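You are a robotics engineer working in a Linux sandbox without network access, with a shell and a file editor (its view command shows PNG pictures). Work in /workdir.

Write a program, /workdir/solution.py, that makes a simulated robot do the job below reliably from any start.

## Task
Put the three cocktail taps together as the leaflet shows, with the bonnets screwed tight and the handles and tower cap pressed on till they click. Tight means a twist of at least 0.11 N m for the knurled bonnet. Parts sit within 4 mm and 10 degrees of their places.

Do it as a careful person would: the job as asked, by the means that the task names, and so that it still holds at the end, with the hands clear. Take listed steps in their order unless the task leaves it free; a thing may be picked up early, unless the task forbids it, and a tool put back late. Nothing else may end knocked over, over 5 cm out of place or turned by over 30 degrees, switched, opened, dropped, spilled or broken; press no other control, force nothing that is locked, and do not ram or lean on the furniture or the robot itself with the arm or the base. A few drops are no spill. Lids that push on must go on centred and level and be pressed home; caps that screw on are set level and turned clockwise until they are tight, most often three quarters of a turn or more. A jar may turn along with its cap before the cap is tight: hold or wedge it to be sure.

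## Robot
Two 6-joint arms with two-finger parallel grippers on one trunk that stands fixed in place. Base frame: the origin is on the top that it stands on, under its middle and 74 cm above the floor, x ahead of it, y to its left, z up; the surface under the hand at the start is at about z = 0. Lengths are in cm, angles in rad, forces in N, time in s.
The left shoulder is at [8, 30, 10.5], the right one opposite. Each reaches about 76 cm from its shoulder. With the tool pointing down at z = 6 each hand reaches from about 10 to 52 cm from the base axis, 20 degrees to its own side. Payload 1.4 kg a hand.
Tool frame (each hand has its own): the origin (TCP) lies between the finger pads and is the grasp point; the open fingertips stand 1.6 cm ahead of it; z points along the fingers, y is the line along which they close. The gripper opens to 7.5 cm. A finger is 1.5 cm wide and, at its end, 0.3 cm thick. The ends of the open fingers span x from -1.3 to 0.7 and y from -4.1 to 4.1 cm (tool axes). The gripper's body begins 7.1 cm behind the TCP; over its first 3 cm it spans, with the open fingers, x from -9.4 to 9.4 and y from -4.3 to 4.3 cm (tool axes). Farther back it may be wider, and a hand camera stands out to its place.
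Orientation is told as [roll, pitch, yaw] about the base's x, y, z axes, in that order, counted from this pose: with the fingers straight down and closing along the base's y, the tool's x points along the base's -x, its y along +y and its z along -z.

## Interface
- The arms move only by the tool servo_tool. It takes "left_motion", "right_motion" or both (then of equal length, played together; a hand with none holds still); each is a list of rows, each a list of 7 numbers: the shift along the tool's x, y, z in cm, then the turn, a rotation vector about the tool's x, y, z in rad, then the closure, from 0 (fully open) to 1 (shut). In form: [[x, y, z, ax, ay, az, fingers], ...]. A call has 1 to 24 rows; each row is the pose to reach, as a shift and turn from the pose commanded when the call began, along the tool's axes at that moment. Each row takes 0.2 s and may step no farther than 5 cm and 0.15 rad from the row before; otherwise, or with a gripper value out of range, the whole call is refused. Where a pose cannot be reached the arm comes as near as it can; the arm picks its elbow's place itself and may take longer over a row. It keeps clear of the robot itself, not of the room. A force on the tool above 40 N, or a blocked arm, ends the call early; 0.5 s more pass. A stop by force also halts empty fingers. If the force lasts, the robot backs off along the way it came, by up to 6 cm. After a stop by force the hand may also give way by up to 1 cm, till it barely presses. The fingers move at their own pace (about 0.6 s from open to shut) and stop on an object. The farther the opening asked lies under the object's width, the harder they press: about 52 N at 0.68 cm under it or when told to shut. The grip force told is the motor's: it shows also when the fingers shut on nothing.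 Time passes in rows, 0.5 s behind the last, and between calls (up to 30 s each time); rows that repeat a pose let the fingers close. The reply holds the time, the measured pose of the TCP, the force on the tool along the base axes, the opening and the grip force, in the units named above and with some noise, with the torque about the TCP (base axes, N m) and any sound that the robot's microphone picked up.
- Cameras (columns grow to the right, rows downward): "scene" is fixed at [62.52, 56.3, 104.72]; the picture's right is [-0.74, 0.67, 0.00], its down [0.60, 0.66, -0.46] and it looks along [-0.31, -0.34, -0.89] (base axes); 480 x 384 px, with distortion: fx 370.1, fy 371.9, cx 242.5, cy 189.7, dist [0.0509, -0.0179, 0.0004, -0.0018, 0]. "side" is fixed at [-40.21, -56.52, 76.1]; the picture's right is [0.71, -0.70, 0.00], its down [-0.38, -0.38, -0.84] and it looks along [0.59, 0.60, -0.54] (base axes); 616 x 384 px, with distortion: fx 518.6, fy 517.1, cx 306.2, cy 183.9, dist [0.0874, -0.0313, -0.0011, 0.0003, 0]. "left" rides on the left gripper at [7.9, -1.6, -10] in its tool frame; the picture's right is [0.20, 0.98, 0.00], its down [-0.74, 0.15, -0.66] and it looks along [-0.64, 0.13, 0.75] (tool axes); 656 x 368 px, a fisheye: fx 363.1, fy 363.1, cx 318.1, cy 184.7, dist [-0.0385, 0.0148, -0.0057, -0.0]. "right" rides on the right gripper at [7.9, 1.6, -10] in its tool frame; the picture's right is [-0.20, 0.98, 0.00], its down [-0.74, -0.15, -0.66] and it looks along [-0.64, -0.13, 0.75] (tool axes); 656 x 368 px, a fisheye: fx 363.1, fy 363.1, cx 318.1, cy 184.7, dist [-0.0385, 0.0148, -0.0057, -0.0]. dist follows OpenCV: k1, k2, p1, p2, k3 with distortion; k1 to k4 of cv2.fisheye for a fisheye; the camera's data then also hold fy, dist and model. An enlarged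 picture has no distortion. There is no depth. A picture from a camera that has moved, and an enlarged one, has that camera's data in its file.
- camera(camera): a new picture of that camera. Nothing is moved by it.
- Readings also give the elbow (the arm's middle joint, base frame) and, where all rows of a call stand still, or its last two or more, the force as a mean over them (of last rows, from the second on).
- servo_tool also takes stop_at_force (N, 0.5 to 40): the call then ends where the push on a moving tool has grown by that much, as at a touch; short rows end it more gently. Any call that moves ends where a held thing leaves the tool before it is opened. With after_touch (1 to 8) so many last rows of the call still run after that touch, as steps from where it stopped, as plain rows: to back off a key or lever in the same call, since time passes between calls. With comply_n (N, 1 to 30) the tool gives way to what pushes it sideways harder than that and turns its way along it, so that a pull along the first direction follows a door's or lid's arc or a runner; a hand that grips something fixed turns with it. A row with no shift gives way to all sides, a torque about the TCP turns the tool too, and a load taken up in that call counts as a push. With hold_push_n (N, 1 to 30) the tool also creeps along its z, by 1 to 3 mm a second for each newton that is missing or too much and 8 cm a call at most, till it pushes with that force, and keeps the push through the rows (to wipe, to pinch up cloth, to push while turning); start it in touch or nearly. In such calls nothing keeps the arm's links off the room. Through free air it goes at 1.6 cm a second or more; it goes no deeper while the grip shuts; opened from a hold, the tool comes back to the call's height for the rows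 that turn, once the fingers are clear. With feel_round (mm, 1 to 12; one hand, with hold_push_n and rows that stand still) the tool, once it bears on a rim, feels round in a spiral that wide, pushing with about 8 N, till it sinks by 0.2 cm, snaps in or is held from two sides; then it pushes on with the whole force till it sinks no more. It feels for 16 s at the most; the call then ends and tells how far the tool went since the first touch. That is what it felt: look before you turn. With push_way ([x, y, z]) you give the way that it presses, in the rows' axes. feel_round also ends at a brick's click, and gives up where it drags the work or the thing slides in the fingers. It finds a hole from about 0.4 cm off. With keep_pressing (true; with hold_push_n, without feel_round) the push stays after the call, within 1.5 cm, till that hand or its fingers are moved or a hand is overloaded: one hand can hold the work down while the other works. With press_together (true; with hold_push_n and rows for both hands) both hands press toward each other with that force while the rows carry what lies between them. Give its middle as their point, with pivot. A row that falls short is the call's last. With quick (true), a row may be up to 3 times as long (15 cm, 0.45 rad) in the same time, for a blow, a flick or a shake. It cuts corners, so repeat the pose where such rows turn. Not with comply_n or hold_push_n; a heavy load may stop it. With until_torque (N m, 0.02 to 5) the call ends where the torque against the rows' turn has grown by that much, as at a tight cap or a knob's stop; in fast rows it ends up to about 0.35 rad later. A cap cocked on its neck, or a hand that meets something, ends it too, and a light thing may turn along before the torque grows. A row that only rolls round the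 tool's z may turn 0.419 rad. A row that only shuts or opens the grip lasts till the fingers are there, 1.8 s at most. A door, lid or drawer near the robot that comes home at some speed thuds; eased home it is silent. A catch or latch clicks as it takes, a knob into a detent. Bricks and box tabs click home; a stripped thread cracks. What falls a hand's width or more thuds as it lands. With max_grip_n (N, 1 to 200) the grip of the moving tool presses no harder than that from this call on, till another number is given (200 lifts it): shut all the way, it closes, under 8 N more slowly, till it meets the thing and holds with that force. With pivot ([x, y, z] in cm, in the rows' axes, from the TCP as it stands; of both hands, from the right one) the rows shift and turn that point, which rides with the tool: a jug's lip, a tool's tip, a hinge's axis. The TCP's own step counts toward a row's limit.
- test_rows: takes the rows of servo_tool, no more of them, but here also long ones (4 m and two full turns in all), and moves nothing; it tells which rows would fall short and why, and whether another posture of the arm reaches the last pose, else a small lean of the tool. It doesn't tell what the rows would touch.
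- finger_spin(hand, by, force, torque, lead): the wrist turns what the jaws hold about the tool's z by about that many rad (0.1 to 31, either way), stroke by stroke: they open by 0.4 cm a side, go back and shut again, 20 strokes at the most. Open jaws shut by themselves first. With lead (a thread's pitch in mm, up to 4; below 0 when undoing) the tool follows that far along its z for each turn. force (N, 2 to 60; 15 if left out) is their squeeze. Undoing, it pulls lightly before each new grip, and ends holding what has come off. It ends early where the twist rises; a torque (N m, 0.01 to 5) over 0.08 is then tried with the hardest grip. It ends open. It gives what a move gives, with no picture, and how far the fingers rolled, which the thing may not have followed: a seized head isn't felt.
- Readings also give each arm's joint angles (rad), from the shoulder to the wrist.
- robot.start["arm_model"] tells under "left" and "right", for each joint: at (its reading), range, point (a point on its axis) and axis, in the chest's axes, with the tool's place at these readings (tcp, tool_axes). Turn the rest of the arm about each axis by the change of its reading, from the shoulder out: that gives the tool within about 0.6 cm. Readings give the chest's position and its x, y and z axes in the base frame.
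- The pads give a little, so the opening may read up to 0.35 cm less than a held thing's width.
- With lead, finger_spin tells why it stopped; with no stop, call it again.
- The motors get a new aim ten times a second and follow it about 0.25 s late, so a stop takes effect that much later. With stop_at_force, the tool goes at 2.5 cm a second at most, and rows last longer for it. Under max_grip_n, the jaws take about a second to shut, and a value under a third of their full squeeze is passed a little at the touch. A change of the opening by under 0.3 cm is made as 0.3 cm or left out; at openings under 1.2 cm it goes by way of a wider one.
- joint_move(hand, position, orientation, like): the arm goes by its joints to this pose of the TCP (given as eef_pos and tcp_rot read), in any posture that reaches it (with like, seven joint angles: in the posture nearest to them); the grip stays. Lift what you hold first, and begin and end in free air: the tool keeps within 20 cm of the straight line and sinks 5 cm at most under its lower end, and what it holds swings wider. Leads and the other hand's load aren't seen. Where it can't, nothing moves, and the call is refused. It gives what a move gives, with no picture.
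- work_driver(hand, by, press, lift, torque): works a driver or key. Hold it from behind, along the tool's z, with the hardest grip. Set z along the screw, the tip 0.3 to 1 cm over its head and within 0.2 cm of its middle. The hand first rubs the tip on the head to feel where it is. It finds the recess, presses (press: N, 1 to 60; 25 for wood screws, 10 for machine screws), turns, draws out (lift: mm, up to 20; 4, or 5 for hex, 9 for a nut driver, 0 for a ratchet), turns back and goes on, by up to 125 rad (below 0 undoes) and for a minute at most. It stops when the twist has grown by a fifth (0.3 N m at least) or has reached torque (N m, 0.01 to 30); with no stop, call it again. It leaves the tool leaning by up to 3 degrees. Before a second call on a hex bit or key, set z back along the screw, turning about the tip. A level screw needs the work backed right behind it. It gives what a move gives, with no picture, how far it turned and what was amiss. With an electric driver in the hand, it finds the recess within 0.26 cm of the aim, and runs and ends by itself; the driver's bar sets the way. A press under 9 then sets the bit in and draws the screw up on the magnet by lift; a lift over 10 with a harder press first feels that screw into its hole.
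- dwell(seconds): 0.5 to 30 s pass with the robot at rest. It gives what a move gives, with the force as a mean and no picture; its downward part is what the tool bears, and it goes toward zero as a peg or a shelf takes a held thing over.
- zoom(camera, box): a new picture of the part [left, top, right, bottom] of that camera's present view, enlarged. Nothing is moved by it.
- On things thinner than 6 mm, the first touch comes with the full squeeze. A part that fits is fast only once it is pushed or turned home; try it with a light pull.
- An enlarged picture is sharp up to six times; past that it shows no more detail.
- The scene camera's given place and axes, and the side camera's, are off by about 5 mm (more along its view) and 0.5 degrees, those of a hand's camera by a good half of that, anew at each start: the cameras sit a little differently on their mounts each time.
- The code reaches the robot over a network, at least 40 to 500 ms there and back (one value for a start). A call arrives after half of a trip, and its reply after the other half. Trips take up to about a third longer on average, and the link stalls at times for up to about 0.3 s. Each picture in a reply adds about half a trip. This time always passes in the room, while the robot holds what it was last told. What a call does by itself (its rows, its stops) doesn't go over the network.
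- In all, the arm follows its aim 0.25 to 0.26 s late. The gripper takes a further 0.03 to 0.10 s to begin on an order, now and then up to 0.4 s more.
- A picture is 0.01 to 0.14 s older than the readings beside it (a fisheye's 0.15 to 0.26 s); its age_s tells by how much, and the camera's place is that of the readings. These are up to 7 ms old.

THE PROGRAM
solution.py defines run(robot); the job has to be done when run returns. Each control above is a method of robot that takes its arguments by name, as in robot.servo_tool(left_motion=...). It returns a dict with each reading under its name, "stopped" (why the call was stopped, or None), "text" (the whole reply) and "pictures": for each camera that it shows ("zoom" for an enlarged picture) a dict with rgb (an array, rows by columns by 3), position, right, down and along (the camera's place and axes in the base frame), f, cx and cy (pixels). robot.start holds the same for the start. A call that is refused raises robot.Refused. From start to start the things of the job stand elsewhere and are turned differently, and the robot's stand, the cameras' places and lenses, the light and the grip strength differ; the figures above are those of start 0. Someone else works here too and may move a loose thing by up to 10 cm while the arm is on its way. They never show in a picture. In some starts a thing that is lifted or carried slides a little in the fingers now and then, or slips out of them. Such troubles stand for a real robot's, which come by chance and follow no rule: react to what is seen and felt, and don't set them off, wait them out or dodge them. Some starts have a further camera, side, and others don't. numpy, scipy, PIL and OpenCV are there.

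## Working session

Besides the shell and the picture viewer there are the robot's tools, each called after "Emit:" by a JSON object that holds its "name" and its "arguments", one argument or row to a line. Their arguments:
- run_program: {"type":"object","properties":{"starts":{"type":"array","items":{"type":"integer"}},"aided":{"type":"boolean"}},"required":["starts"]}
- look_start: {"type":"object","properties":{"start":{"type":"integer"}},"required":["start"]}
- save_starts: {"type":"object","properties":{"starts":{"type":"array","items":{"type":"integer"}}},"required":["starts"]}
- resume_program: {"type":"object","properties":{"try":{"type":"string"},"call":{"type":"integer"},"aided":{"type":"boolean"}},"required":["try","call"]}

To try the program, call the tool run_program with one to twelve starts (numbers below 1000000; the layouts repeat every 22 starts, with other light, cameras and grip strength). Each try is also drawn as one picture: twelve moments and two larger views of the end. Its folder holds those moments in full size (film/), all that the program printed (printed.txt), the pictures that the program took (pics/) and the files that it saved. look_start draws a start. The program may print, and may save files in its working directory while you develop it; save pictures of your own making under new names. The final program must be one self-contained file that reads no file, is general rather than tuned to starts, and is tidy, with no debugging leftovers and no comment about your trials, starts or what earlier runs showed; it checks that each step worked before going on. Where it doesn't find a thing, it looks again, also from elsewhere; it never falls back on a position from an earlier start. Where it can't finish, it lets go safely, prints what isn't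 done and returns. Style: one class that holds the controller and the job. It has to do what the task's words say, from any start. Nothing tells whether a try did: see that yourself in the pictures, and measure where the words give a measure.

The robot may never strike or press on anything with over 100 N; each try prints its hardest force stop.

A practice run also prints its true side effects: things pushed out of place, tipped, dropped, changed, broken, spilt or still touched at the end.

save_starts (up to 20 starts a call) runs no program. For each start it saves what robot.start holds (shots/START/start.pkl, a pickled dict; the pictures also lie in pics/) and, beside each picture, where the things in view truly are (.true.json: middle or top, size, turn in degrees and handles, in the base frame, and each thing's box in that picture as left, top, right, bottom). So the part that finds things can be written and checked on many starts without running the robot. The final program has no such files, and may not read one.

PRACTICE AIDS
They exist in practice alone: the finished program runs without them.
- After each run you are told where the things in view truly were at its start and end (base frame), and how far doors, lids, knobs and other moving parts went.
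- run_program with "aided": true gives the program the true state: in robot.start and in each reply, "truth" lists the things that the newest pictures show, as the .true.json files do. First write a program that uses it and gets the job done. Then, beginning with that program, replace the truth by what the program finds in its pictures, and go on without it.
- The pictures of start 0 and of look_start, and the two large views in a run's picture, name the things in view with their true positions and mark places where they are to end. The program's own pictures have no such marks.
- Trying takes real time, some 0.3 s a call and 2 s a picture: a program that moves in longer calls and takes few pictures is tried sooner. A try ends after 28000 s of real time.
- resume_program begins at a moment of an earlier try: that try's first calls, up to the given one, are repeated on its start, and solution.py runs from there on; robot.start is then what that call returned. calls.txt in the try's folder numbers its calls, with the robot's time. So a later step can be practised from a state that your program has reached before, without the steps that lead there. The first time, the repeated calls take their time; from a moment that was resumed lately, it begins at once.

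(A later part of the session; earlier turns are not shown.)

View /workdir/view/a.png

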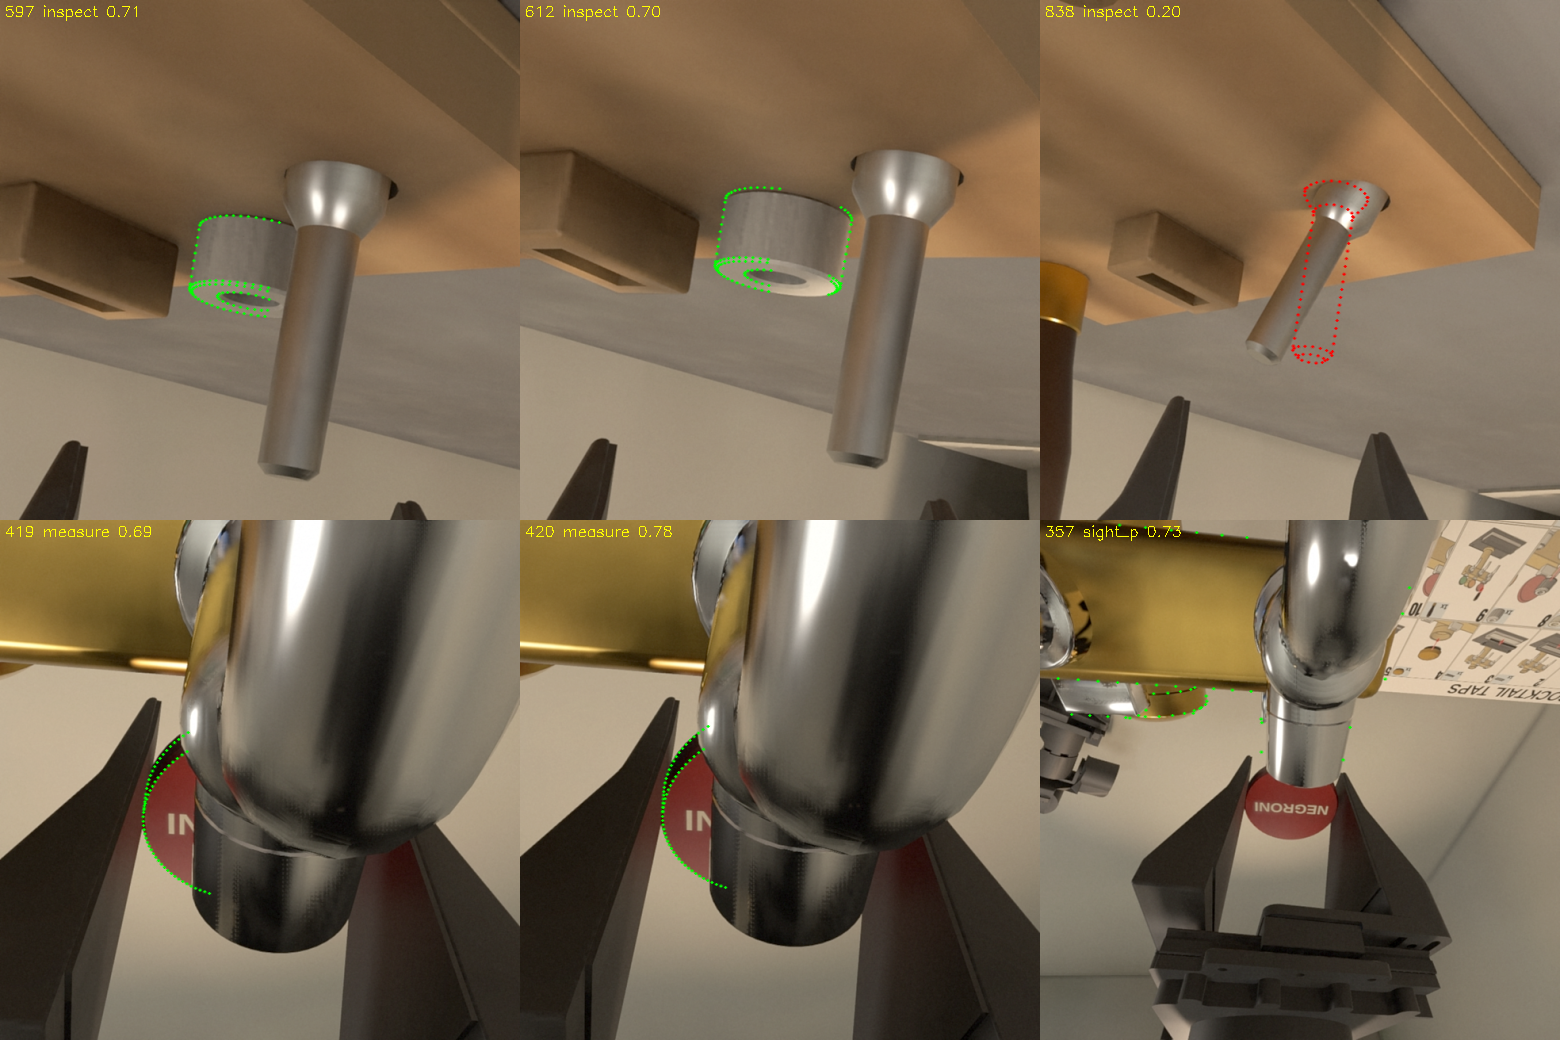

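```bash
cd /workdir && wc -l src/*.py && cat src/f_work.py
```

```text
   261 src/a_geom.py
   334 src/b_vision.py
   286 src/c_shapes.py
   254 src/d_motion.py
   134 src/e_look.py
   214 src/e_more.py
   573 src/f_work.py
   166 src/g_job.py
  2222 total

    # ------------------------------------------------------------ planning

    def in_range(self, arm, poses):
        """Which of some tool poses the arm's joints about allow."""
        q = solve_joints(inv(self.foot(arm, arm.flaws)) @ poses)
        return np.flatnonzero(((q > LIMITS[0] - 0.15) & (q < LIMITS[1] + 0.15)).all(1))

    def freedom(self, arm, poses, width, but, lifts):
        """Rates tool poses by the room about the arm, there and with the hand raised and drawn back."""
        rating, near = np.full(len(poses), -9.0), self.in_range(arm, poses)
        q = self.joints_for(arm, np.array([shift(z=up) @ poses[near] @ shift(z=-back) for up, back in lifts]))
        ok = ((q > LIMITS[0]) & (q < LIMITS[1])).all((0, 2)) & ~near_any(q, arm.barred).any(0)
        if ok.any():
            gap = self.gaps(arm, q[:, ok].reshape(-1, 6), width, but=but, finesse=12, alone=True).min(0)
            strain = np.square(2 * (q[0, ok] - LIMITS.mean(0)) / (LIMITS[1] - LIMITS[0])) @ [0.2, 0.2, 0.2, 0, 0.5, 0.4]
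            gap = gap.reshape(len(lifts), -1).min(0)
            rating[near[ok]] = np.where(gap > 0.3, 1 + np.minimum(gap, 2.5) - 0.5 * strain, gap - 0.3)
        return rating

    def grips(self, arm, thing, at, holds, setting=False):
        """For each hold, the rating and the pose of the best way to apply it to a thing at a pose."""
        part = PARTS[thing.kind]
        ats = at[None] if thing.kind in FLAT else alike(thing.kind, at)
        aside = setting and part.aside and at[2, 3] > 0.3
        poses = np.array([ats @ shift(*(part.aside * hold.out + part.depth * Z) * bool(aside)) @ hold.pose
                          for hold in holds])
        openings, ratings = np.array([hold.opening for hold in holds]), np.zeros(poses.shape[:2])
        for opening in np.unique(openings):
            same = openings == opening
            ratings[same] = self.freedom(arm, np.vstack(poses[same]), opening, [thing],
                                         [(0, 0), (part.lift, 0), (2, 3)]).reshape(-1, len(ats))
        return ratings.max(1), poses[np.arange(len(holds)), ratings.argmax(1)]

    def clear_spots(self, thing, rests):
        """Free places on the table where a thing can be laid in any of these ways."""
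        others = [other for other in self.things if other is not thing]
        spots = apply(self.stand, [(x, y, 0) for x in (22, 32, 42) for y in range(-48, 49, 12)]) * [1, 1, 0]
        places = [shift(*spot) @ turn(2, a * DEG) @ rest for spot in spots for rest in rests
                  for a in ((0,) if is_round(thing.kind, rest) else range(0, 360, 90))]
        around = [np.vstack([apply(place, HULLS[thing.kind]) + 3 * way for way in (X, -X, Y, -Y, 0 * X)])
                  for place in places]
        return [place for place, points in zip(places, around)
                if (points[:, :2] > TABLE[0] + 3).all() and not self.occupied(points, others).any()]

    def raised_spots(self, thing):
        """Free places on the rack for a small upright thing. There a hand can take it from a flatter angle."""
        if thing.kind not in ("bush", "bonnet") or thing.pose[2, 2] < 0.7:
            return []
        places = [rack.pose @ shift(x, y, TOPS["rack"]) for rack in self.things if rack.kind == "rack"
                  for x, y in product((-5.5, -2.8, 2.8, 5.5), (-8.5, -3.5, 3.5, 8.5))]
        return [place for place in places
                if distance(apply(place, HULLS[thing.kind]) + 0.6 * Z, self.solids([thing])).min() > 0.5]

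    def stations(self, thing):
        """Free places where a thing can be set down to be taken anew."""
        rests = RESTS[thing.kind][:2 if thing.pose[2, 2] < 0.7 else 1]
        if thing.kind in ("cap", "bonnet") and thing.pose[2, 2] < -0.7:
            rests = [shift(z=0.6) @ toppled(SHAPES[thing.kind], 98 * DEG)]
        if thing.kind not in BADGES:
            return self.clear_spots(thing, rests) + self.raised_spots(thing)
        return self.clear_spots(thing, rests[1:]) + [
            place @ turn(2, a * DEG) for _, place in STEPS[3] for a in (0, 180)
            if all(other.lost or norm(other.pose[:3, 3] - place[:3, 3]) > 2 for other in self.things)]

    def plan(self, thing, goal):
        """The arm, the hold and the place for a thing's next move: its goal, or else a station on the way."""
        holds = PARTS[thing.kind].holds + (PARTS[thing.kind].rescue if thing.pose[2, 2] < 0.7 else [])
        either_way = thing.kind in FLAT or thing.kind in BADGES and thing.tumbled
        places = [goal, goal @ turn(2, np.pi)] if either_way else [goal]
        goals = len(places)

        def rate(at, setting=False):
            return np.array([self.grips(arm, thing, at, holds, setting)[0] for arm in self.arms])

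        def worth(take, put):
            least = np.minimum(take, put)
            return np.where(least > 0, least + 0.1 * np.maximum(take, put) - [hold.cost for hold in holds], -99)

        take, tables = rate(thing.pose), np.array([rate(place, True) for place in places])
        if worth(take, tables).max() < 1.2 and min(take.max(), tables.max()) > 0:
            places += self.stations(thing)
            tables = np.array([*tables, *map(rate, places[goals:])])
        onward = np.where(np.arange(len(places)) < goals, 99.0, -99.0)
        links = np.array([worth(table, tables).max((1, 2)) for table in tables])
        for _ in range(3):
            onward = np.maximum(onward, np.minimum(links, onward).max(1) - 1.2)
        values = np.minimum(worth(take, tables) - 1.2 * (onward < 99)[:, None, None], onward[:, None, None])
        values += 0.01 * worth(take, tables) - np.array(
            [0.4 * abs(heading(inv(thing.pose) @ place)) * (thing.kind in FLAT) for place in places])[:, None, None]
        n, i, j = np.unravel_index(values.argmax(), values.shape)
        return Record(value=values.max(), thing=thing, arm=self.arms[i], hold=holds[j], place=places[n],
                      final=n < goals)

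    # ------------------------------------------------------------ taking things

    def on_tower(self, thing):
        return not thing.lost and (thing.kind == "tower" or thing.placed or thing.pose[2, 3] > 10)

    def reach_for(self, arm, thing, pose, opening):
        """Brings the open hand near a pose at a thing and looks at it. Gives the pose as it then should be."""
        hold = inv(thing.pose) @ pose
        self.use(arm)
        self.open_to(arm, opening)
        arm.drift = np.eye(4)
        self.travel(arm, self.joints_for(arm, shift(z=2) @ pose @ shift(z=-3)))
        if self.on_tower(thing):
            self.sight_place(arm, pose[:3, 3])
            found = thing.placed or self.sight_on_tower(arm, thing)
        else:
            seen = self.inspect(arm, thing, 1.5, pose[:3, 3] if PARTS[thing.kind].aside else None, True)
            found, thing.pose = seen.sure, seen.pose if seen.sure else thing.pose
        if not found:
            thing.lost, thing.fell, thing.placed = True, thing.fell or self.on_tower(thing), False
            raise Setback("the %s is not where it was" % thing.kind)
        return thing.pose @ hold

    def fetch(self, arm, thing, hold):
        part = PARTS[thing.kind]
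        pose = self.grips(arm, thing, thing.pose, [hold])[1][0]
        thing.pose = pose @ inv(hold.pose)
        pose = self.reach_for(arm, thing, pose, hold.opening)
        thing.lost = True
        arm.barred.append(self.joints_for(arm, pose))       # till this grip has proved good
        self.approach(arm, pose, (1.8, 0.6) if hold.low else (1.8, 0.6, 0), 0.08)
        if hold.low and self.slide(arm, shift(z=-0.6) @ pose, step=0.2, stop_at_force=8):
            self.slide(arm, shift(z=0.1) @ self.tool(arm))
        thing.grip, thing.hold = inv(self.tool(arm)) @ thing.pose, hold
        self.grasp(arm, hold.width, part.squeeze)
        arm.held, thing.lost, thing.placed = thing, False, False
        pose = self.tool(arm)
        stop = self.slide(arm, shift(z=part.lift) @ pose, step=0.5, stop_at_force=22)
        if stop and ("out of reach" not in stop or (self.tool(arm) - pose)[2, 3] < part.lift - 1.6):
            self.slide(arm, pose, step=0.5, stop_at_force=10)
            arm.held, thing.lost, thing.fell = None, True, True
            raise Setback("the %s did not come up" % thing.kind)
        arm.barred.pop()

    def approach(self, arm, pose, heights, tolerance):
        """Comes down on a pose in stages, each of which takes out what the joints' friction left over."""
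        if not self.within_limits(self.joints_for(arm, shift(z=heights[-1]) @ pose)):
            arm.barred.append(self.joints(arm))
            raise Setback("a pose is out of the %s arm's reach" % arm.name)
        for height in heights:
            if self.slide(arm, shift(z=height) @ pose, step=0.5, stop_at_force=14):
                height = self.tool(arm)[2, 3] - pose[2, 3] + 0.2
                if height > heights[-1] + 0.9 and arm.held is None:
                    arm.barred.append(self.joints_for(arm, shift(z=heights[-1]) @ pose))
                    self.withdraw(arm)
                    raise Setback("something is in the %s hand's way" % arm.name)
                self.slide(arm, shift(z=height) @ pose)
                break
        pose = shift(z=height) @ pose
        for _ in range(3):
            off = (self.tool(arm) - pose)[:3, 3]
            if norm(off * [1, 1, 0.4]) < tolerance or norm(off) > 0.5:
                return
            self.slide(arm, shift(z=np.clip(off[2], -0.1, 0.1)) @ pose)

    def grasp(self, arm, width, squeeze):
        arm.squeeze = 0.0
        self.play(arm, [arm.read] * 3, max_grip_n=squeeze)
        if not self.holds_width(arm, width):
            raise Setback("the fingers closed on %.1f cm, not on %.1f cm" % (self.reply[arm.name + "_width"], width))

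    def holds_width(self, arm, width):
        return -min(0.45, width / 2) < self.reply[arm.name + "_width"] - width < 0.25

    # ------------------------------------------------------------ placing things

    def measure_grip(self, arm, roll=24):
        """Finds from a picture how a thing lies in the hand, where it may have slid down.
        Gives whether it shows."""
        thing = arm.held
        lo, hi = BOUNDS[thing.kind]
        for _ in range(2):
            pose = self.pose_of(thing)
            view = self.look(arm, apply(pose, (lo + hi) / 2), norm(hi - lo) / 2 + 0.3, [thing])
            poses = [shift(z=-sunk) @ pose for sunk in np.arange(0, hi[2] / 3, 0.5)]
            seen = track(SHAPES[thing.kind], poses, view, 0.4, [0.2, 0.1, 0.2, 0.03, 0.04, 0.02],
                         inv(thing.grip) @ shift(z=1), roll=roll * self.shows_face(thing, view.pose))
            if seen.match < 0.4:
                return False
            thing.grip = inv(self.tool(arm)) @ seen.pose
            if norm((seen.pose - pose)[:3, 3]) < 0.4:
                break
        return True

    def shows_face(self, thing, eye):
        """Whether a camera has a thing before it in its full width, not a badge's edge."""
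        pose = self.pose_of(thing)
        ray = aimed(middle_of(thing.kind, pose), eye[:3, 3])[:3, 2]
        return thing.kind not in BADGES or abs(ray @ pose[:3, 0]) > 0.3

    def sight_place(self, arm, point, but=None):
        """Takes out the arm's error near a point of the tower, from how its camera shows the tower there."""
        marks = self.things[:1] + [thing for thing in self.things[1:] if self.on_tower(thing) and thing is not but
                                   and thing is not arm.held and (thing.done if point[2] > 10 else thing.kind in FLAT)]
        view = self.look(arm, point, 10 if point[2] > 10 else 20, marks)
        for reach in (0.8, 2) if point[2] > 10 else (0.8,):
            seen = track(joined(*[(thing.pose, SHAPES[thing.kind]) for thing in marks]), [np.eye(4)], view, reach,
                         [0.4 * reach] * 3 + [0.012 if point[2] > 10 else 0.005] * 3, shift(*point))
            if seen.match > 0.55:
                arm.drift = inv(seen.pose) @ arm.drift
                return
        if point[2] > 10:
            raise Setback("the tower does not show as it should")

    def sight_on_tower(self, arm, thing):
        """Finds just how a small thing sits on the tower. Gives whether it is about where it should be."""
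        lo, hi = BOUNDS[thing.kind]
        middle = shift(*(lo + hi) / 2)
        view = self.look(arm, (thing.pose @ middle)[:3, 3], norm(hi - lo) / 2 + 2.5, [thing])
        for reach in (0.3, 1.5) if thing.kind in BADGES else (0.3,):
            seen = track(SHAPES[thing.kind], [shift(z=z) @ thing.pose for z in (0, -0.4, 0.4, 1)], view, reach,
                         [0.4 * reach, 0.4 * reach, 0.5, 0.04, 0.04, 0.01], middle, level=True)
            if seen.match > PROOF[thing.kind][0] - 0.1:
                thing.pose = seen.pose
                return True
        return False

    def face(self, thing, before=None):
        """Brings the camera of a free hand to where it shows most of a thing, away from where a camera was before.
        Gives its arm."""
        points = apply(thing.pose, HULLS[thing.kind])
        points, solids, options = points[::1 + len(points) // 40], self.solids([thing]), []
        for far, arm in product((32, 44, 56), self.arms):
            if arm is self.arms[0] and len(options) > 4:
                break
            own = moved(inv(arm.eye), fingers(7.5).solids)
            for q, eye in zip(*self.viewpoints(arm, points.mean(0), far - 12, far, alone=True)):
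                view = Record(pose=eye, f=arm.lens["f"], middle=np.array([340, 170]), size=(680, 340),
                              screens=solids + moved(eye, own))
                steep = min((eye[2, 3] - points[:, 2].mean()) / norm(eye[:3, 3] - points.mean(0)), 0.8)
                anew = 0 if before is None else min(norm(aimed(points.mean(0), before)[:3, 2]
                                                         - aimed(points.mean(0), eye[:3, 3])[:3, 2]), 0.5)
                options.append((shows(view, points).mean() + 0.7 * steep + anew + self.shows_face(thing, eye)
                                + self.random.uniform(0, 0.05) - norm((q - self.joints(arm)) * LEVERS) / 500, arm, q))
        if not options:
            raise Setback("no hand's camera gets to face the %s" % thing.kind)
        _, arm, q = max(options, key=lambda option: option[0])
        self.go_and_look(arm, q)
        return arm

    def sight_long(self, thing, goal):
        """Finds how the tray or the grate lies: on the rim of its place, with one side on that, or in its place.
        Gives whether it is in its place."""
        arm, rim = self.face(thing), PARTS[thing.kind].depth
        flat = levelled(thing.pose, goal[2, 3])
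        poses = [flat] + [shift(z=rim) @ flat @ turn(2, a * DEG) for a in range(-12, 13, 3)]
< truncated lines 261-322 >
...6)
            self.lower(arm, pose)
            self.measure_grip(arm, 0)
            off = (self.pose_of(thing) - place)[:3, 3]
            if norm(off[:2]) < 0.6 and off[2] < 0.55:
                return
            self.slide(arm, shift(*(self.tool(arm) - pose)[:2, 3], depth + 0.8) @ pose, step=0.4)
        arm.barred.append(self.joints_for(arm, pose))
        raise Setback("the %s does not go in" % thing.kind)

    def lower(self, arm, pose):
        """Lowers the held thing till it bears. Where that is too early, it feels round for the hole."""
        self.slide(arm, shift(z=-0.3) @ pose, step=0.25, stop_at_force=10)
        height = self.tool(arm)[2, 3] - pose[2, 3]
        if height > 0.45:
            k = np.linspace(0, 1, 23)
            spiral = 0.4 * np.minimum(k / 0.6, (1 - k) / 0.3).clip(0, 1) * np.exp(6j * np.pi * k)
            self.follow(arm, np.array([shift(p.real, p.imag, height - 0.5) @ pose for p in spiral]))
            self.slide(arm, shift(z=-0.3) @ pose, step=0.25, stop_at_force=10)

    def press_home(self, thing):
        """Presses on a thing's top with the shut fingers, harder and harder, till it clicks.
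        The soft joints are aimed beyond their places by just so much that the push is straight down."""
        top = apply(thing.pose, Z * (BOUNDS[thing.kind][1, 2] - 0.5))
        prod = self.prod(thing, self.touches(top, -Z, 75 if thing.kind == "handle" else 20), 0 * Z)
        if prod.value < -9:
            raise Setback("no finger gets at the %s to press it" % thing.kind)
        arm = prod.arm
        pose = self.reach_for(arm, thing, prod.begin, 0)
        self.approach(arm, pose, (0, -0.4), 0.1)
        aim = slack = self.joints(arm)
        per_newton = give(aim)
        for force in range(0, 32, 4):
            height = self.tool(arm)[2, 3] - pose[2, 3]
            if self.clicked() or height < -1.3 - 0.1 * force:
                break
            last, aim = aim, aim + 4 * per_newton + self.joints_for(arm, shift(z=height) @ pose) - self.joints(arm)
            if self.shift_aim(arm, last, aim):
                slack = aim
                break
        self.shift_aim(arm, aim, slack)
        self.withdraw(arm)
        if not self.clicked():
            raise Setback("the %s did not click" % thing.kind)

    def shift_aim(self, arm, old, new):
        """Moves the posture that the arm aims for, wherever it stands itself."""
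        return self.play(arm, [*arm.read @ inv(chain(old)[6]) @ chain(spaced([old, new], 0.8))[6]])

    def clicked(self):
        return any("snap" in sound or "click" in sound for sound in self.sounds)

    def release(self, arm, pose):
        thing, arm.held = arm.held, None
        thing.pose = pose
        thing.lost = thing.fell = pose[2, 2] < 0.7
        self.open_to(arm, thing.hold.opening)
        self.withdraw(arm)

    def withdraw(self, arm):
        self.slide(arm, shift(z=2) @ self.tool(arm) @ shift(z=-3))

    # ------------------------------------------------------------ pushing the tray and the grate home

    def push_home(self, thing, goal):
        """Prods the tray or the grate till it sinks into its place. Where it lies beside that, it is lined up first."""
        part = PARTS[thing.kind]
        half = BOUNDS[thing.kind][1] - 0.5
        for _ in range(10):
            goal = max(alike(thing.kind, goal), key=lambda M: M[:3, 0] @ thing.pose[:3, 0])
            if self.sight_long(thing, goal):
                return
            error = untwist(inv(levelled(thing.pose, 0)) @ levelled(goal, 0))[[0, 1, 5]] * [1, 1, GYRATION]
            height, slopes = thing.pose[2, 3] - goal[2, 3], thing.pose[2, :2] * half[:2]
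            if height + np.abs(slopes).sum() < 0.4 and norm(error[:2]) < 0.28:
                return
            lateral = error * (np.abs(error) < max(np.abs(error[:2]).max(), 1.5))
            errors = [lateral] * int(height - np.abs(slopes).sum() > 0.3 and norm(lateral) > 0.12) + [error]
            downhill = np.r_[-0.3 * np.clip(2 * slopes / part.depth, -1, 1), 0]
            if not any(self.nudge(thing, error + downhill) for error in errors):
                break
        thing.placed = False
        raise Setback("the %s does not settle in its place" % thing.kind)

    def nudge(self, thing, error):
        """Pushes a flat thing at that of its faces which takes out most of an error (x, y, turn * GYRATION).
        Gives whether a finger got at one."""
        faces = PARTS[thing.kind].faces
        effects = np.array([np.r_[way[:2], np.cross(spot, way)[2] / GYRATION] for spot, way in faces])
        gains = effects @ error / norm(effects, axis=1)
        best = Record(value=-99)
        for i in np.argsort(-gains):
            worth = 12 * gains[i] / gains.max()
            if gains[i] > 0.4 * gains.max() and worth + 3 > best.value:
                spot, way, _ = pushes(thing.kind, thing.pose)[i]
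                prod = self.prod(thing, self.touches(spot, way), effects[i] @ error * way)
                prod.value, prod.effect = prod.value + worth, effects[i] * gains[i] / norm(effects[i])
                best = max(best, prod, key=lambda prod: prod.value)
        if best.value > 0:
            self.push(thing, best, 8)
            thing.pose = thing.pose @ shift(*best.effect[:2]) @ turn(2, best.effect[2] / GYRATION)
        return best.value > 0

    def push(self, thing, prod, force):
        """Moves a thing with the shut fingers: from its side, with some force at most, or pressing on its top."""
        arm = prod.arm
        begin = self.reach_for(arm, thing, prod.begin, 0)
        self.approach(arm, begin, (2.0, 0), 0.15)
        if prod.way[2]:
            self.slide(arm, shift(z=-1) @ begin, step=0.25, stop_at_force=force)
            q = self.joints_for(arm, line(self.tool(arm), shift(*prod.move) @ self.tool(arm)))
            pressed = [p + 5 * give(p) for p in q]
            self.play(arm, chain(np.vstack([spaced([q[0], pressed[0]], 0.6)[1:], [pressed[0]] * 4,
                                            spaced([*pressed, q[-1]], 0.6)]))[6])
        else:
            for _ in range(2):
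                if self.slide(arm, shift(*0.6 * prod.way + prod.move) @ begin, step=0.3, stop_at_force=force):
                    break
        self.slide(arm, shift(*-(0.3 + prod.way[2] ** 2) * prod.way) @ self.tool(arm))
        self.withdraw(arm)

    def pushed_on(self, thing, start, ways, arm, tried, count=4):
        """The new poses, nearest to an arm and in the open, to which one more push takes a thing from the ends
        of some ways of pushes. Spots at which it has not left its start so far count less."""
        kind, solids = thing.kind, self.solids([thing]) + self.room
        foot = self.foot(arm, arm.flaws)[:2, 3]

        def gap(pose):
            return min(distance(apply(pose, HULLS[kind]) + 0.3 * Z, solids).min(), 0)

        def promise(pose):
            headroom = distance(middle_of(kind, pose) + np.outer((3, 7, 11), Z), solids).clip(0, 7).mean()
            return headroom - max(abs(norm(apply(pose, HULLS[kind])[:, :2] - foot, axis=1).min() - 35), 10)

        options, further = [], []
        for way in ways:
            for number, (spot, press, towards) in enumerate(pushes(kind, way.pose)):
                idle = sum(shove.number == number and norm((shove.pose - start)[:3, 3]) < 1.5 for shove in thing.shoves)
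                touch = Record(way=way, spot=spot, press=press, number=number, idle=idle, prods=None)
                for toward in towards:
                    passed = islice(pushed(kind, way.pose, spot, toward), 8 if press[2] else 6 if kind in FLAT else 4)
                    free = list(takewhile(lambda pose, least=gap(way.pose) - 0.1: gap(pose) > least, passed))
                    options += [(promise(pose) - 6 * max(idle - 1, 0), pose, touch, 3 * n * toward)
                                for n, pose in enumerate(free[1::2], 1)]
        for worth, pose, touch, move in sorted(options, key=lambda option: -option[0]):
            key, thing.pose = (arm.name, *(pose[:2] * [5, 5, 5, 0.4]).round().ravel()), touch.way.pose
            if len(further) < 3 * count and key not in tried:
                touch.prods = touch.prods or self.touches(touch.spot, touch.press, 45 if touch.press[2] else 15)
                prod = self.prod(thing, touch.prods, move)
                if prod.value > -9:
                    tried.add(key)
                    further.append(Record(
                        pose=pose, promise=worth, ease=min(touch.way.ease, prod.value + touch.press[2] - touch.idle),
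                        first=touch.way.first or altered(prod, number=touch.number, pose=start, after=pose)))
        return sorted(further, key=lambda way: -way.promise - way.ease)[:count]

    def shove(self, thing, goal):
        """Makes the first of some pushes that take a thing from where no hand can grasp it to where one can."""
        start, tried = thing.pose, set()
        searches, best = [[Record(pose=start, first=None, ease=3)]] * 2, Record(value=-99)
        for _ in range(8):
            searches = [self.pushed_on(thing, start, ways, arm, tried) for arm, ways in zip(self.arms, searches)]
            for way in sum(searches, []):
                thing.pose = way.pose
                way.value = self.plan(thing, goal).value + 2 * way.ease + self.random.random()
                best = max(best, way, key=lambda way: way.value)
            if best.value > -9:
                break
        thing.pose = start
        if best.value > -9:
            thing.shoves.append(best.first)
            self.push(thing, best.first, 20)
            thing.pose = best.first.after
        thing.lost = thing.fell = True
        if best.value < -9:
            raise Setback("no arm can carry the %s to its place" % thing.kind)

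    def touches(self, spot, way, best=15):
        """For each arm, the free tool poses from which the shut fingers can press on a spot, rated by their
        room and by how near they are to the best tilt. Where they are scarce, they are sought more finely."""
        for step in (15, 6):
            tilt, yaw, roll = np.mgrid[-20:90:step * 2 / 3, 0:360:step, -60:61:step].reshape(3, -1)
            poses, found = shift(*spot) @ pointing(tilt, yaw) @ turn(0, roll * DEG) @ shift(z=-1.5), []
            for arm in self.arms:
                some = self.in_range(arm, poses)
                some = some[::1 + len(some) // 900]
                begin, above = touching(poses[some], spot - 0.6 * way, way)
                free = self.freedom(arm, begin, 0, [], [(0, 0), (2.5, 0), (2, 3)])
                cost, ok = above + (np.abs(tilt - best) + np.abs(roll))[some] / 60, free > 0
                found.append(Record(arm=arm, way=way, begin=begin[ok], free=free[ok], cost=cost[ok]))
            if sum(len(touch.free) for touch in found) > 3:
                break
        return found

    def prod(self, thing, touches, move):
        """The best of some touches for moving a thing along."""
        best = Record(value=-99)
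        for touch in touches:
            free = touch.free.copy()
            for part in np.linspace(move, 0 * move, 1 + int(norm(move) / 2.5 + 0.9)):
                poses = shift(*0.6 * touch.way + part) @ touch.begin[free > 0]
                room = self.freedom(touch.arm, poses, 0, [thing], [(0, 0), (2, 3)])
                free[free > 0] = np.minimum(free[free > 0], room)
            prods = [Record(value=free[i] - touch.cost[i], arm=touch.arm, begin=touch.begin[i], way=touch.way,
                            move=move) for i in np.flatnonzero(free > 0)]
            best = max([best, *prods], key=lambda prod: prod.value)
        return best

    # ------------------------------------------------------------ screwing

    def choose_stroke(self, thing):
        """The arm, the hold and the tool poses, a step apart, of a long clockwise stroke on a thing."""
        options = []
        for arm, hold in product(self.arms, PARTS[thing.kind].holds):
            poses = shift(*thing.pose[:3, 3]) @ turn(2, -np.arange(-24, 48) * STROKE_STEP) @ hold.pose
            free = self.freedom(arm, poses, hold.opening, [thing], [(0, 0), (-THREAD, 0), (2, 3)]) > 1.6
            ends = np.flatnonzero(np.diff(np.r_[False, free, False])).reshape(-1, 2)
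            options += [(min(b - a, 21) - 4 * hold.cost + (b - a) / 10, arm, hold, poses[a:b])
                        for a, b in ends if b - a > 4]
        if not options:
            raise Setback("no arm can turn the %s" % thing.kind)
        _, arm, hold, poses = max(options, key=lambda option: option[0])
        spare = max(len(poses) - 21, 0) // 2
        return arm, hold, poses[spare:spare + 21]

    def follow(self, arm, poses, **options):
        """Moves the tool through poses in the world, once the fingers are where they should be."""
        return self.play(arm, [arm.read, *chain(self.joints_for(arm, poses))[6]], **options)

    def stroke(self, arm, poses, axis):
        """Turns the gripped bonnet through these tool poses. Gives how many it got through, and whether it is tight."""
        stop = self.follow(arm, poses[[*range(1, len(poses)), -1]], hold_push_n=3, until_torque=0.15,
                           push_way=[*map(float, -self.tool(arm)[2, :3])])
        steps = norm(untwist(inv(poses) @ self.tool(arm))[:, 3:], axis=1).argmin()
        if "torque" not in str(stop) or steps > len(poses) - 3:
            return steps, False
        self.follow(arm, axis @ turn(2, -np.array([3, 6, 9, 12, 12]) * DEG) @ inv(axis) @ self.tool(arm))
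        return steps, True

    def screw(self, thing, goal):
        """Turns a bonnet down till two strokes running find it tight.
        The light grip slips before the thread can strip."""
        arm, hold, poses = self.choose_stroke(thing)
        self.reach_for(arm, thing, poses[0], hold.opening)
        self.approach(arm, poses[0], (1.5, 0), 0.1)
        turned = firm = 0
        while firm < 2 and turned < 5 * 360 * DEG:
            self.grasp(arm, hold.width, 25)
            steps, tight = self.stroke(arm, poses, shift(*goal[:3, 3]))
            firm = tight * (1 + firm * (steps < 3))
            turned += STROKE_STEP * max(steps, 2)
            poses = shift(z=-THREAD * steps * STROKE_STEP / (3.3 * 360 * DEG)) @ poses
            arm.width, arm.squeeze = hold.opening, None
            if self.follow(arm, shift(z=0.6) @ poses[[steps, *range(steps, -1, -1), 0]], stop_at_force=25):
                self.withdraw(arm)
                raise Setback("the %s hand met something as it turned back" % arm.name)
            self.approach(arm, poses[0], (0,), 0.15)
        self.withdraw(arm)
        thing.pose = shift(z=-THREAD) @ goal
        self.sight_place(arm, goal[:3, 3])
        if firm < 2 or not self.sight_on_tower(arm, thing) or thing.pose[2, 3] > goal[2, 3] - THREAD / 2:
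            raise Setback("the bonnet did not go down tight")
```

```bash
cd /workdir && sed -n 258,325p src/f_work.py && cat src/g_job.py
```

```text
        home = fit(s, goal, [view], [0.1, 0.1, 0.01, 0.001, 0.001, 0.01], (3, 2, 1.2, 0.9), pivot)
        if home.match > max(PROOF[thing.kind][0] - 0.03, seen.match - 0.045):
            thing.pose = home.pose
            return True
        if seen.match < PROOF[thing.kind][0] - 0.04:
            thing.lost, thing.fell, thing.placed = True, True, False
            raise Setback("the %s does not show where it was put" % thing.kind)
        thing.pose = seen.pose
        return False

    def put(self, arm, place):
        """Carries the held thing to a place, sets it there and lets go."""
        thing = arm.held
        part = PARTS[thing.kind]
        place = self.grips(arm, thing, place, [thing.hold], True)[1][0] @ inv(thing.hold.pose)
        pose = place @ inv(thing.grip)
        self.use(arm)
        self.travel(arm, self.joints_for(arm, shift(z=part.lift) @ pose))
        if place[2, 3] > 10:
            self.insert(arm, place)
        else:
            if thing.kind != "tray":
                self.measure_grip(arm)
            if part.aside and place[2, 3] > 0.3:
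                self.sight_place(arm, pose[:3, 3])
            pose = place @ inv(thing.grip)
            self.approach(arm, pose, (1.5, 0.5, 0.25), 0.08)
            self.slide(arm, shift(z=-0.25) @ pose, step=0.25, stop_at_force=8)
        self.release(arm, place)

    def set_aside(self, arm):
        """Sets the held thing down on a free spot, upright if that can be."""
        thing = arm.held
        hold = altered(thing.hold, pose=inv(thing.grip))
        places = self.clear_spots(thing, RESTS[thing.kind][:2]) + self.raised_spots(thing)
        pose = max((self.grips(arm, thing, place, [hold]) for place in places),
                   key=lambda option: min(option[0][0], 2) + (option[1][0] @ thing.grip)[2, 2])[1][0]
        self.use(arm)
        self.travel(arm, self.joints_for(arm, shift(z=3) @ pose))
        self.slide(arm, shift(z=-0.3) @ pose, step=0.3, stop_at_force=10)
        self.release(arm, pose @ thing.grip)
        thing.lost = True

    def insert(self, arm, place):
        """Lowers the held thing into or onto its place. If it stays on a rim, it is tried nearer and farther."""
        thing = arm.held
        depth, snug = PARTS[thing.kind].depth, PARTS[thing.kind].snug
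        for farther in (0, 0.15, -0.15, 0.3, -0.3):
            if not self.measure_grip(arm):
                raise Setback("the %s does not show in the hand" % thing.kind)
            self.slide(arm, shift(z=depth + 0.8) @ place @ inv(thing.grip), step=0.4)
            self.sight_place(arm, place[:3, 3] + Z * depth)
            pose = place @ inv(thing.grip)
            pose = shift(*farther * pose[:2, 2] / norm(pose[:2, 2])) @ pose
            self.approach(arm, pose, sorted({depth + 0.5, snug + 0.5, snug + 0.25})[::-1], 0.06)
            self.lower(arm, pose)
            self.measure_grip(arm, 0)
            off = (self.pose_of(thing) - place)[:3, 3]
            if norm(off[:2]) < 0.6 and off[2] < 0.55:
                return
            self.slide(arm, shift(*(self.tool(arm) - pose)[:2, 3], depth + 0.8) @ pose, step=0.4)
        arm.barred.append(self.joints_for(arm, pose))
        raise Setback("the %s does not go in" % thing.kind)

    def lower(self, arm, pose):
        """Lowers the held thing till it bears. Where that is too early, it feels round for the hole."""
        self.slide(arm, shift(z=-0.3) @ pose, step=0.25, stop_at_force=10)
        height = self.tool(arm)[2, 3] - pose[2, 3]

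    # ------------------------------------------------------------ the job

    def next_move(self, kind, goal):
        """The best move toward a goal of any loose thing of a kind. One that sits on the tower comes first."""
        things = [thing for thing in self.things if thing.kind == kind and not (thing.done or thing.lost)]
        return max((self.plan(thing, goal) for thing in list(filter(self.on_tower, things)) or things),
                   key=lambda move: move.value, default=Record(value=-99, thing=None))

    def best_order(self, step):
        """The order of a step's parts in which they are least in each other's way."""
        options = []
        for order in permutations(step):
            before, values = [dict(vars(thing)) for thing in self.things], []
            for kind, goal in order:
                move = self.next_move(kind, goal)
                values.append(move.value)
                if move.value > -9:
                    move.thing.pose, move.thing.done = goal, True
            for thing, state in zip(self.things, before):
                vars(thing).update(state)
            options.append((min(values) + 0.2 * sum(values), order))
            if min(values) > 2:
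                break
        return max(options, key=lambda option: option[0])[1]

    def one(self, kind):
        return next(thing for thing in self.things if thing.kind == kind)

    def place_for(self, kind, goal):
        """The grate's place goes by where the tray has settled."""
        return levelled(self.one("tray").pose, goal[2, 3]) if kind == "grate" else goal

    def bring(self, kind, goal):
        """Carries a thing of a kind to its goal, by way of stations where it has to be taken anew."""
        for _ in range(16):
            if self.piece and self.piece.placed:
                return
            for thing in self.missing(["stocked rack", kind]):
                if thing.lost:
                    self.find_again(thing)
            if not any(arm.held for arm in self.arms):
                move = self.next_move(kind, self.place_for(kind, goal))
                self.piece = move.thing
                if move.value < -9:
                    if any(arm.barred for arm in self.arms):
                        self.unbar()
                    elif self.piece:
                        self.shove(self.piece, goal)
                    continue
                if kind == "grate" and self.piece.shoves:       # the hand has passed close by the tray
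                    self.piece.shoves = []
                    self.push_home(self.one("tray"), STEPS[0][0][1])
                    continue
                self.piece.move = move
                self.fetch(move.arm, move.thing, move.hold)
            self.sounds, move = [], self.piece.move
            self.put(move.arm, move.place)
            self.piece.placed = move.final
        raise Setback("the %s does not get to its place" % kind)

    def check_seat(self, thing, goal):
        """Makes sure that a small thing sits in its place."""
        near = [arm for arm in self.arms if norm((self.tool(arm) - goal)[:3, 3]) < 15
                and self.shows_face(thing, self.tool(arm) @ arm.eye)]
        for arm in near + [None]:
            arm = arm or self.face(thing)
            self.sight_place(arm, goal[:3, 3] + Z * PARTS[thing.kind].depth)
            if self.sight_on_tower(arm, thing):
                break
        else:
            thing.lost, thing.fell, thing.placed = True, True, False
            raise Setback("the %s does not show in its place" % thing.kind)
        off = middle_of(thing.kind, thing.pose) - middle_of(thing.kind, goal)
        if off[2] > 0.7 or norm(off[:2]) > 0.6 or thing.pose[2, 2] < np.cos(12 * DEG):
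            thing.placed = False
            raise Setback("the %s has not sunk into its place" % thing.kind)
        thing.pose = goal

    def fasten(self, thing, goal):
        part = PARTS[thing.kind]
        if part.aside:
            self.push_home(thing, self.place_for(thing.kind, goal))
        else:
            self.check_seat(thing, goal)
            if thing.kind == "bonnet":
                self.screw(thing, goal)
            if part.click and not self.clicked():
                self.press_home(thing)
            thing.pose = shift(z=-THREAD * (thing.kind == "bonnet")) @ goal
        thing.done = True

    def free_hands(self, loaded_too):
        for arm in self.arms:
            if arm.held is None and arm.squeeze is not None:
                self.open_to(arm, min(max(arm.width, self.reply[arm.name + "_width"] + 1), 7.5))
                self.withdraw(arm)
            elif arm.held and loaded_too:
                self.set_aside(arm)

    def mount(self, kind, goal):
        """Brings a thing of a kind to its goal and makes it fast there."""
        self.unbar()

        def attempt(n):
            self.free_hands(n % 3 == 2)
            self.bring(kind, goal)
            self.fasten(self.piece, goal)

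        if not self.persist(attempt, 12):
            raise Setback("the %s could not be mounted" % kind)
        self.piece = None
        self.todo = [(k, place) for k, place in self.todo if k != kind or norm((place - goal)[:3, 3]) > 2]

    def unbar(self):
        for arm in self.arms:
            arm.barred = []

    def persist(self, attempt, times):
        """Makes numbered attempts till one gets through. Gives whether one did."""
        for n in range(times):
            unseen = list(self.unseen)
            try:
                attempt(n)
                return True
            except TROUBLES as trouble:
                self.unseen = unseen
                self.report(trouble)
        return False

    def report(self, trouble):
        print("Setback:", trouble)

    def get_ready(self, attempt):
        """Draws the arms back, each time to another side, and finds the tower."""
        for arm in self.arms:
            q, goal = self.joints(arm), self.parking(arm) * [1 - attempt, 1, 1, 1, 1, 1]
            self.swing(arm, [q, np.r_[q[0], goal[1:]], goal])
        self.find_tower()

    def assemble(self, attempt):
        for step in STEPS:
            for kind, goal in self.best_order(step):
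                self.mount(kind, goal)

    def stand_back(self, attempt):
        """Sets down what a hand still holds, at last just where it is, and takes both hands clear."""
        for arm in self.arms:
            if arm.held and attempt > 1:
                self.slide(arm, shift(z=-self.pose_of(arm.held)[2, 3]) @ self.tool(arm), stop_at_force=10)
                self.release(arm, self.pose_of(arm.held))
        self.free_hands(True)
        self.use(None)

    def work(self):
        if self.persist(self.get_ready, 3) and self.persist(self.survey, 4):
            self.persist(self.assemble, 1)
        self.persist(self.stand_back, 4)
        if self.todo:
            print("Not done:", ", ".join(kind + " badge" * (kind in BADGES) for kind, _ in self.todo))
        else:
            print("All parts are mounted.")


def run(robot):
    TapAssembly(robot).work()
```

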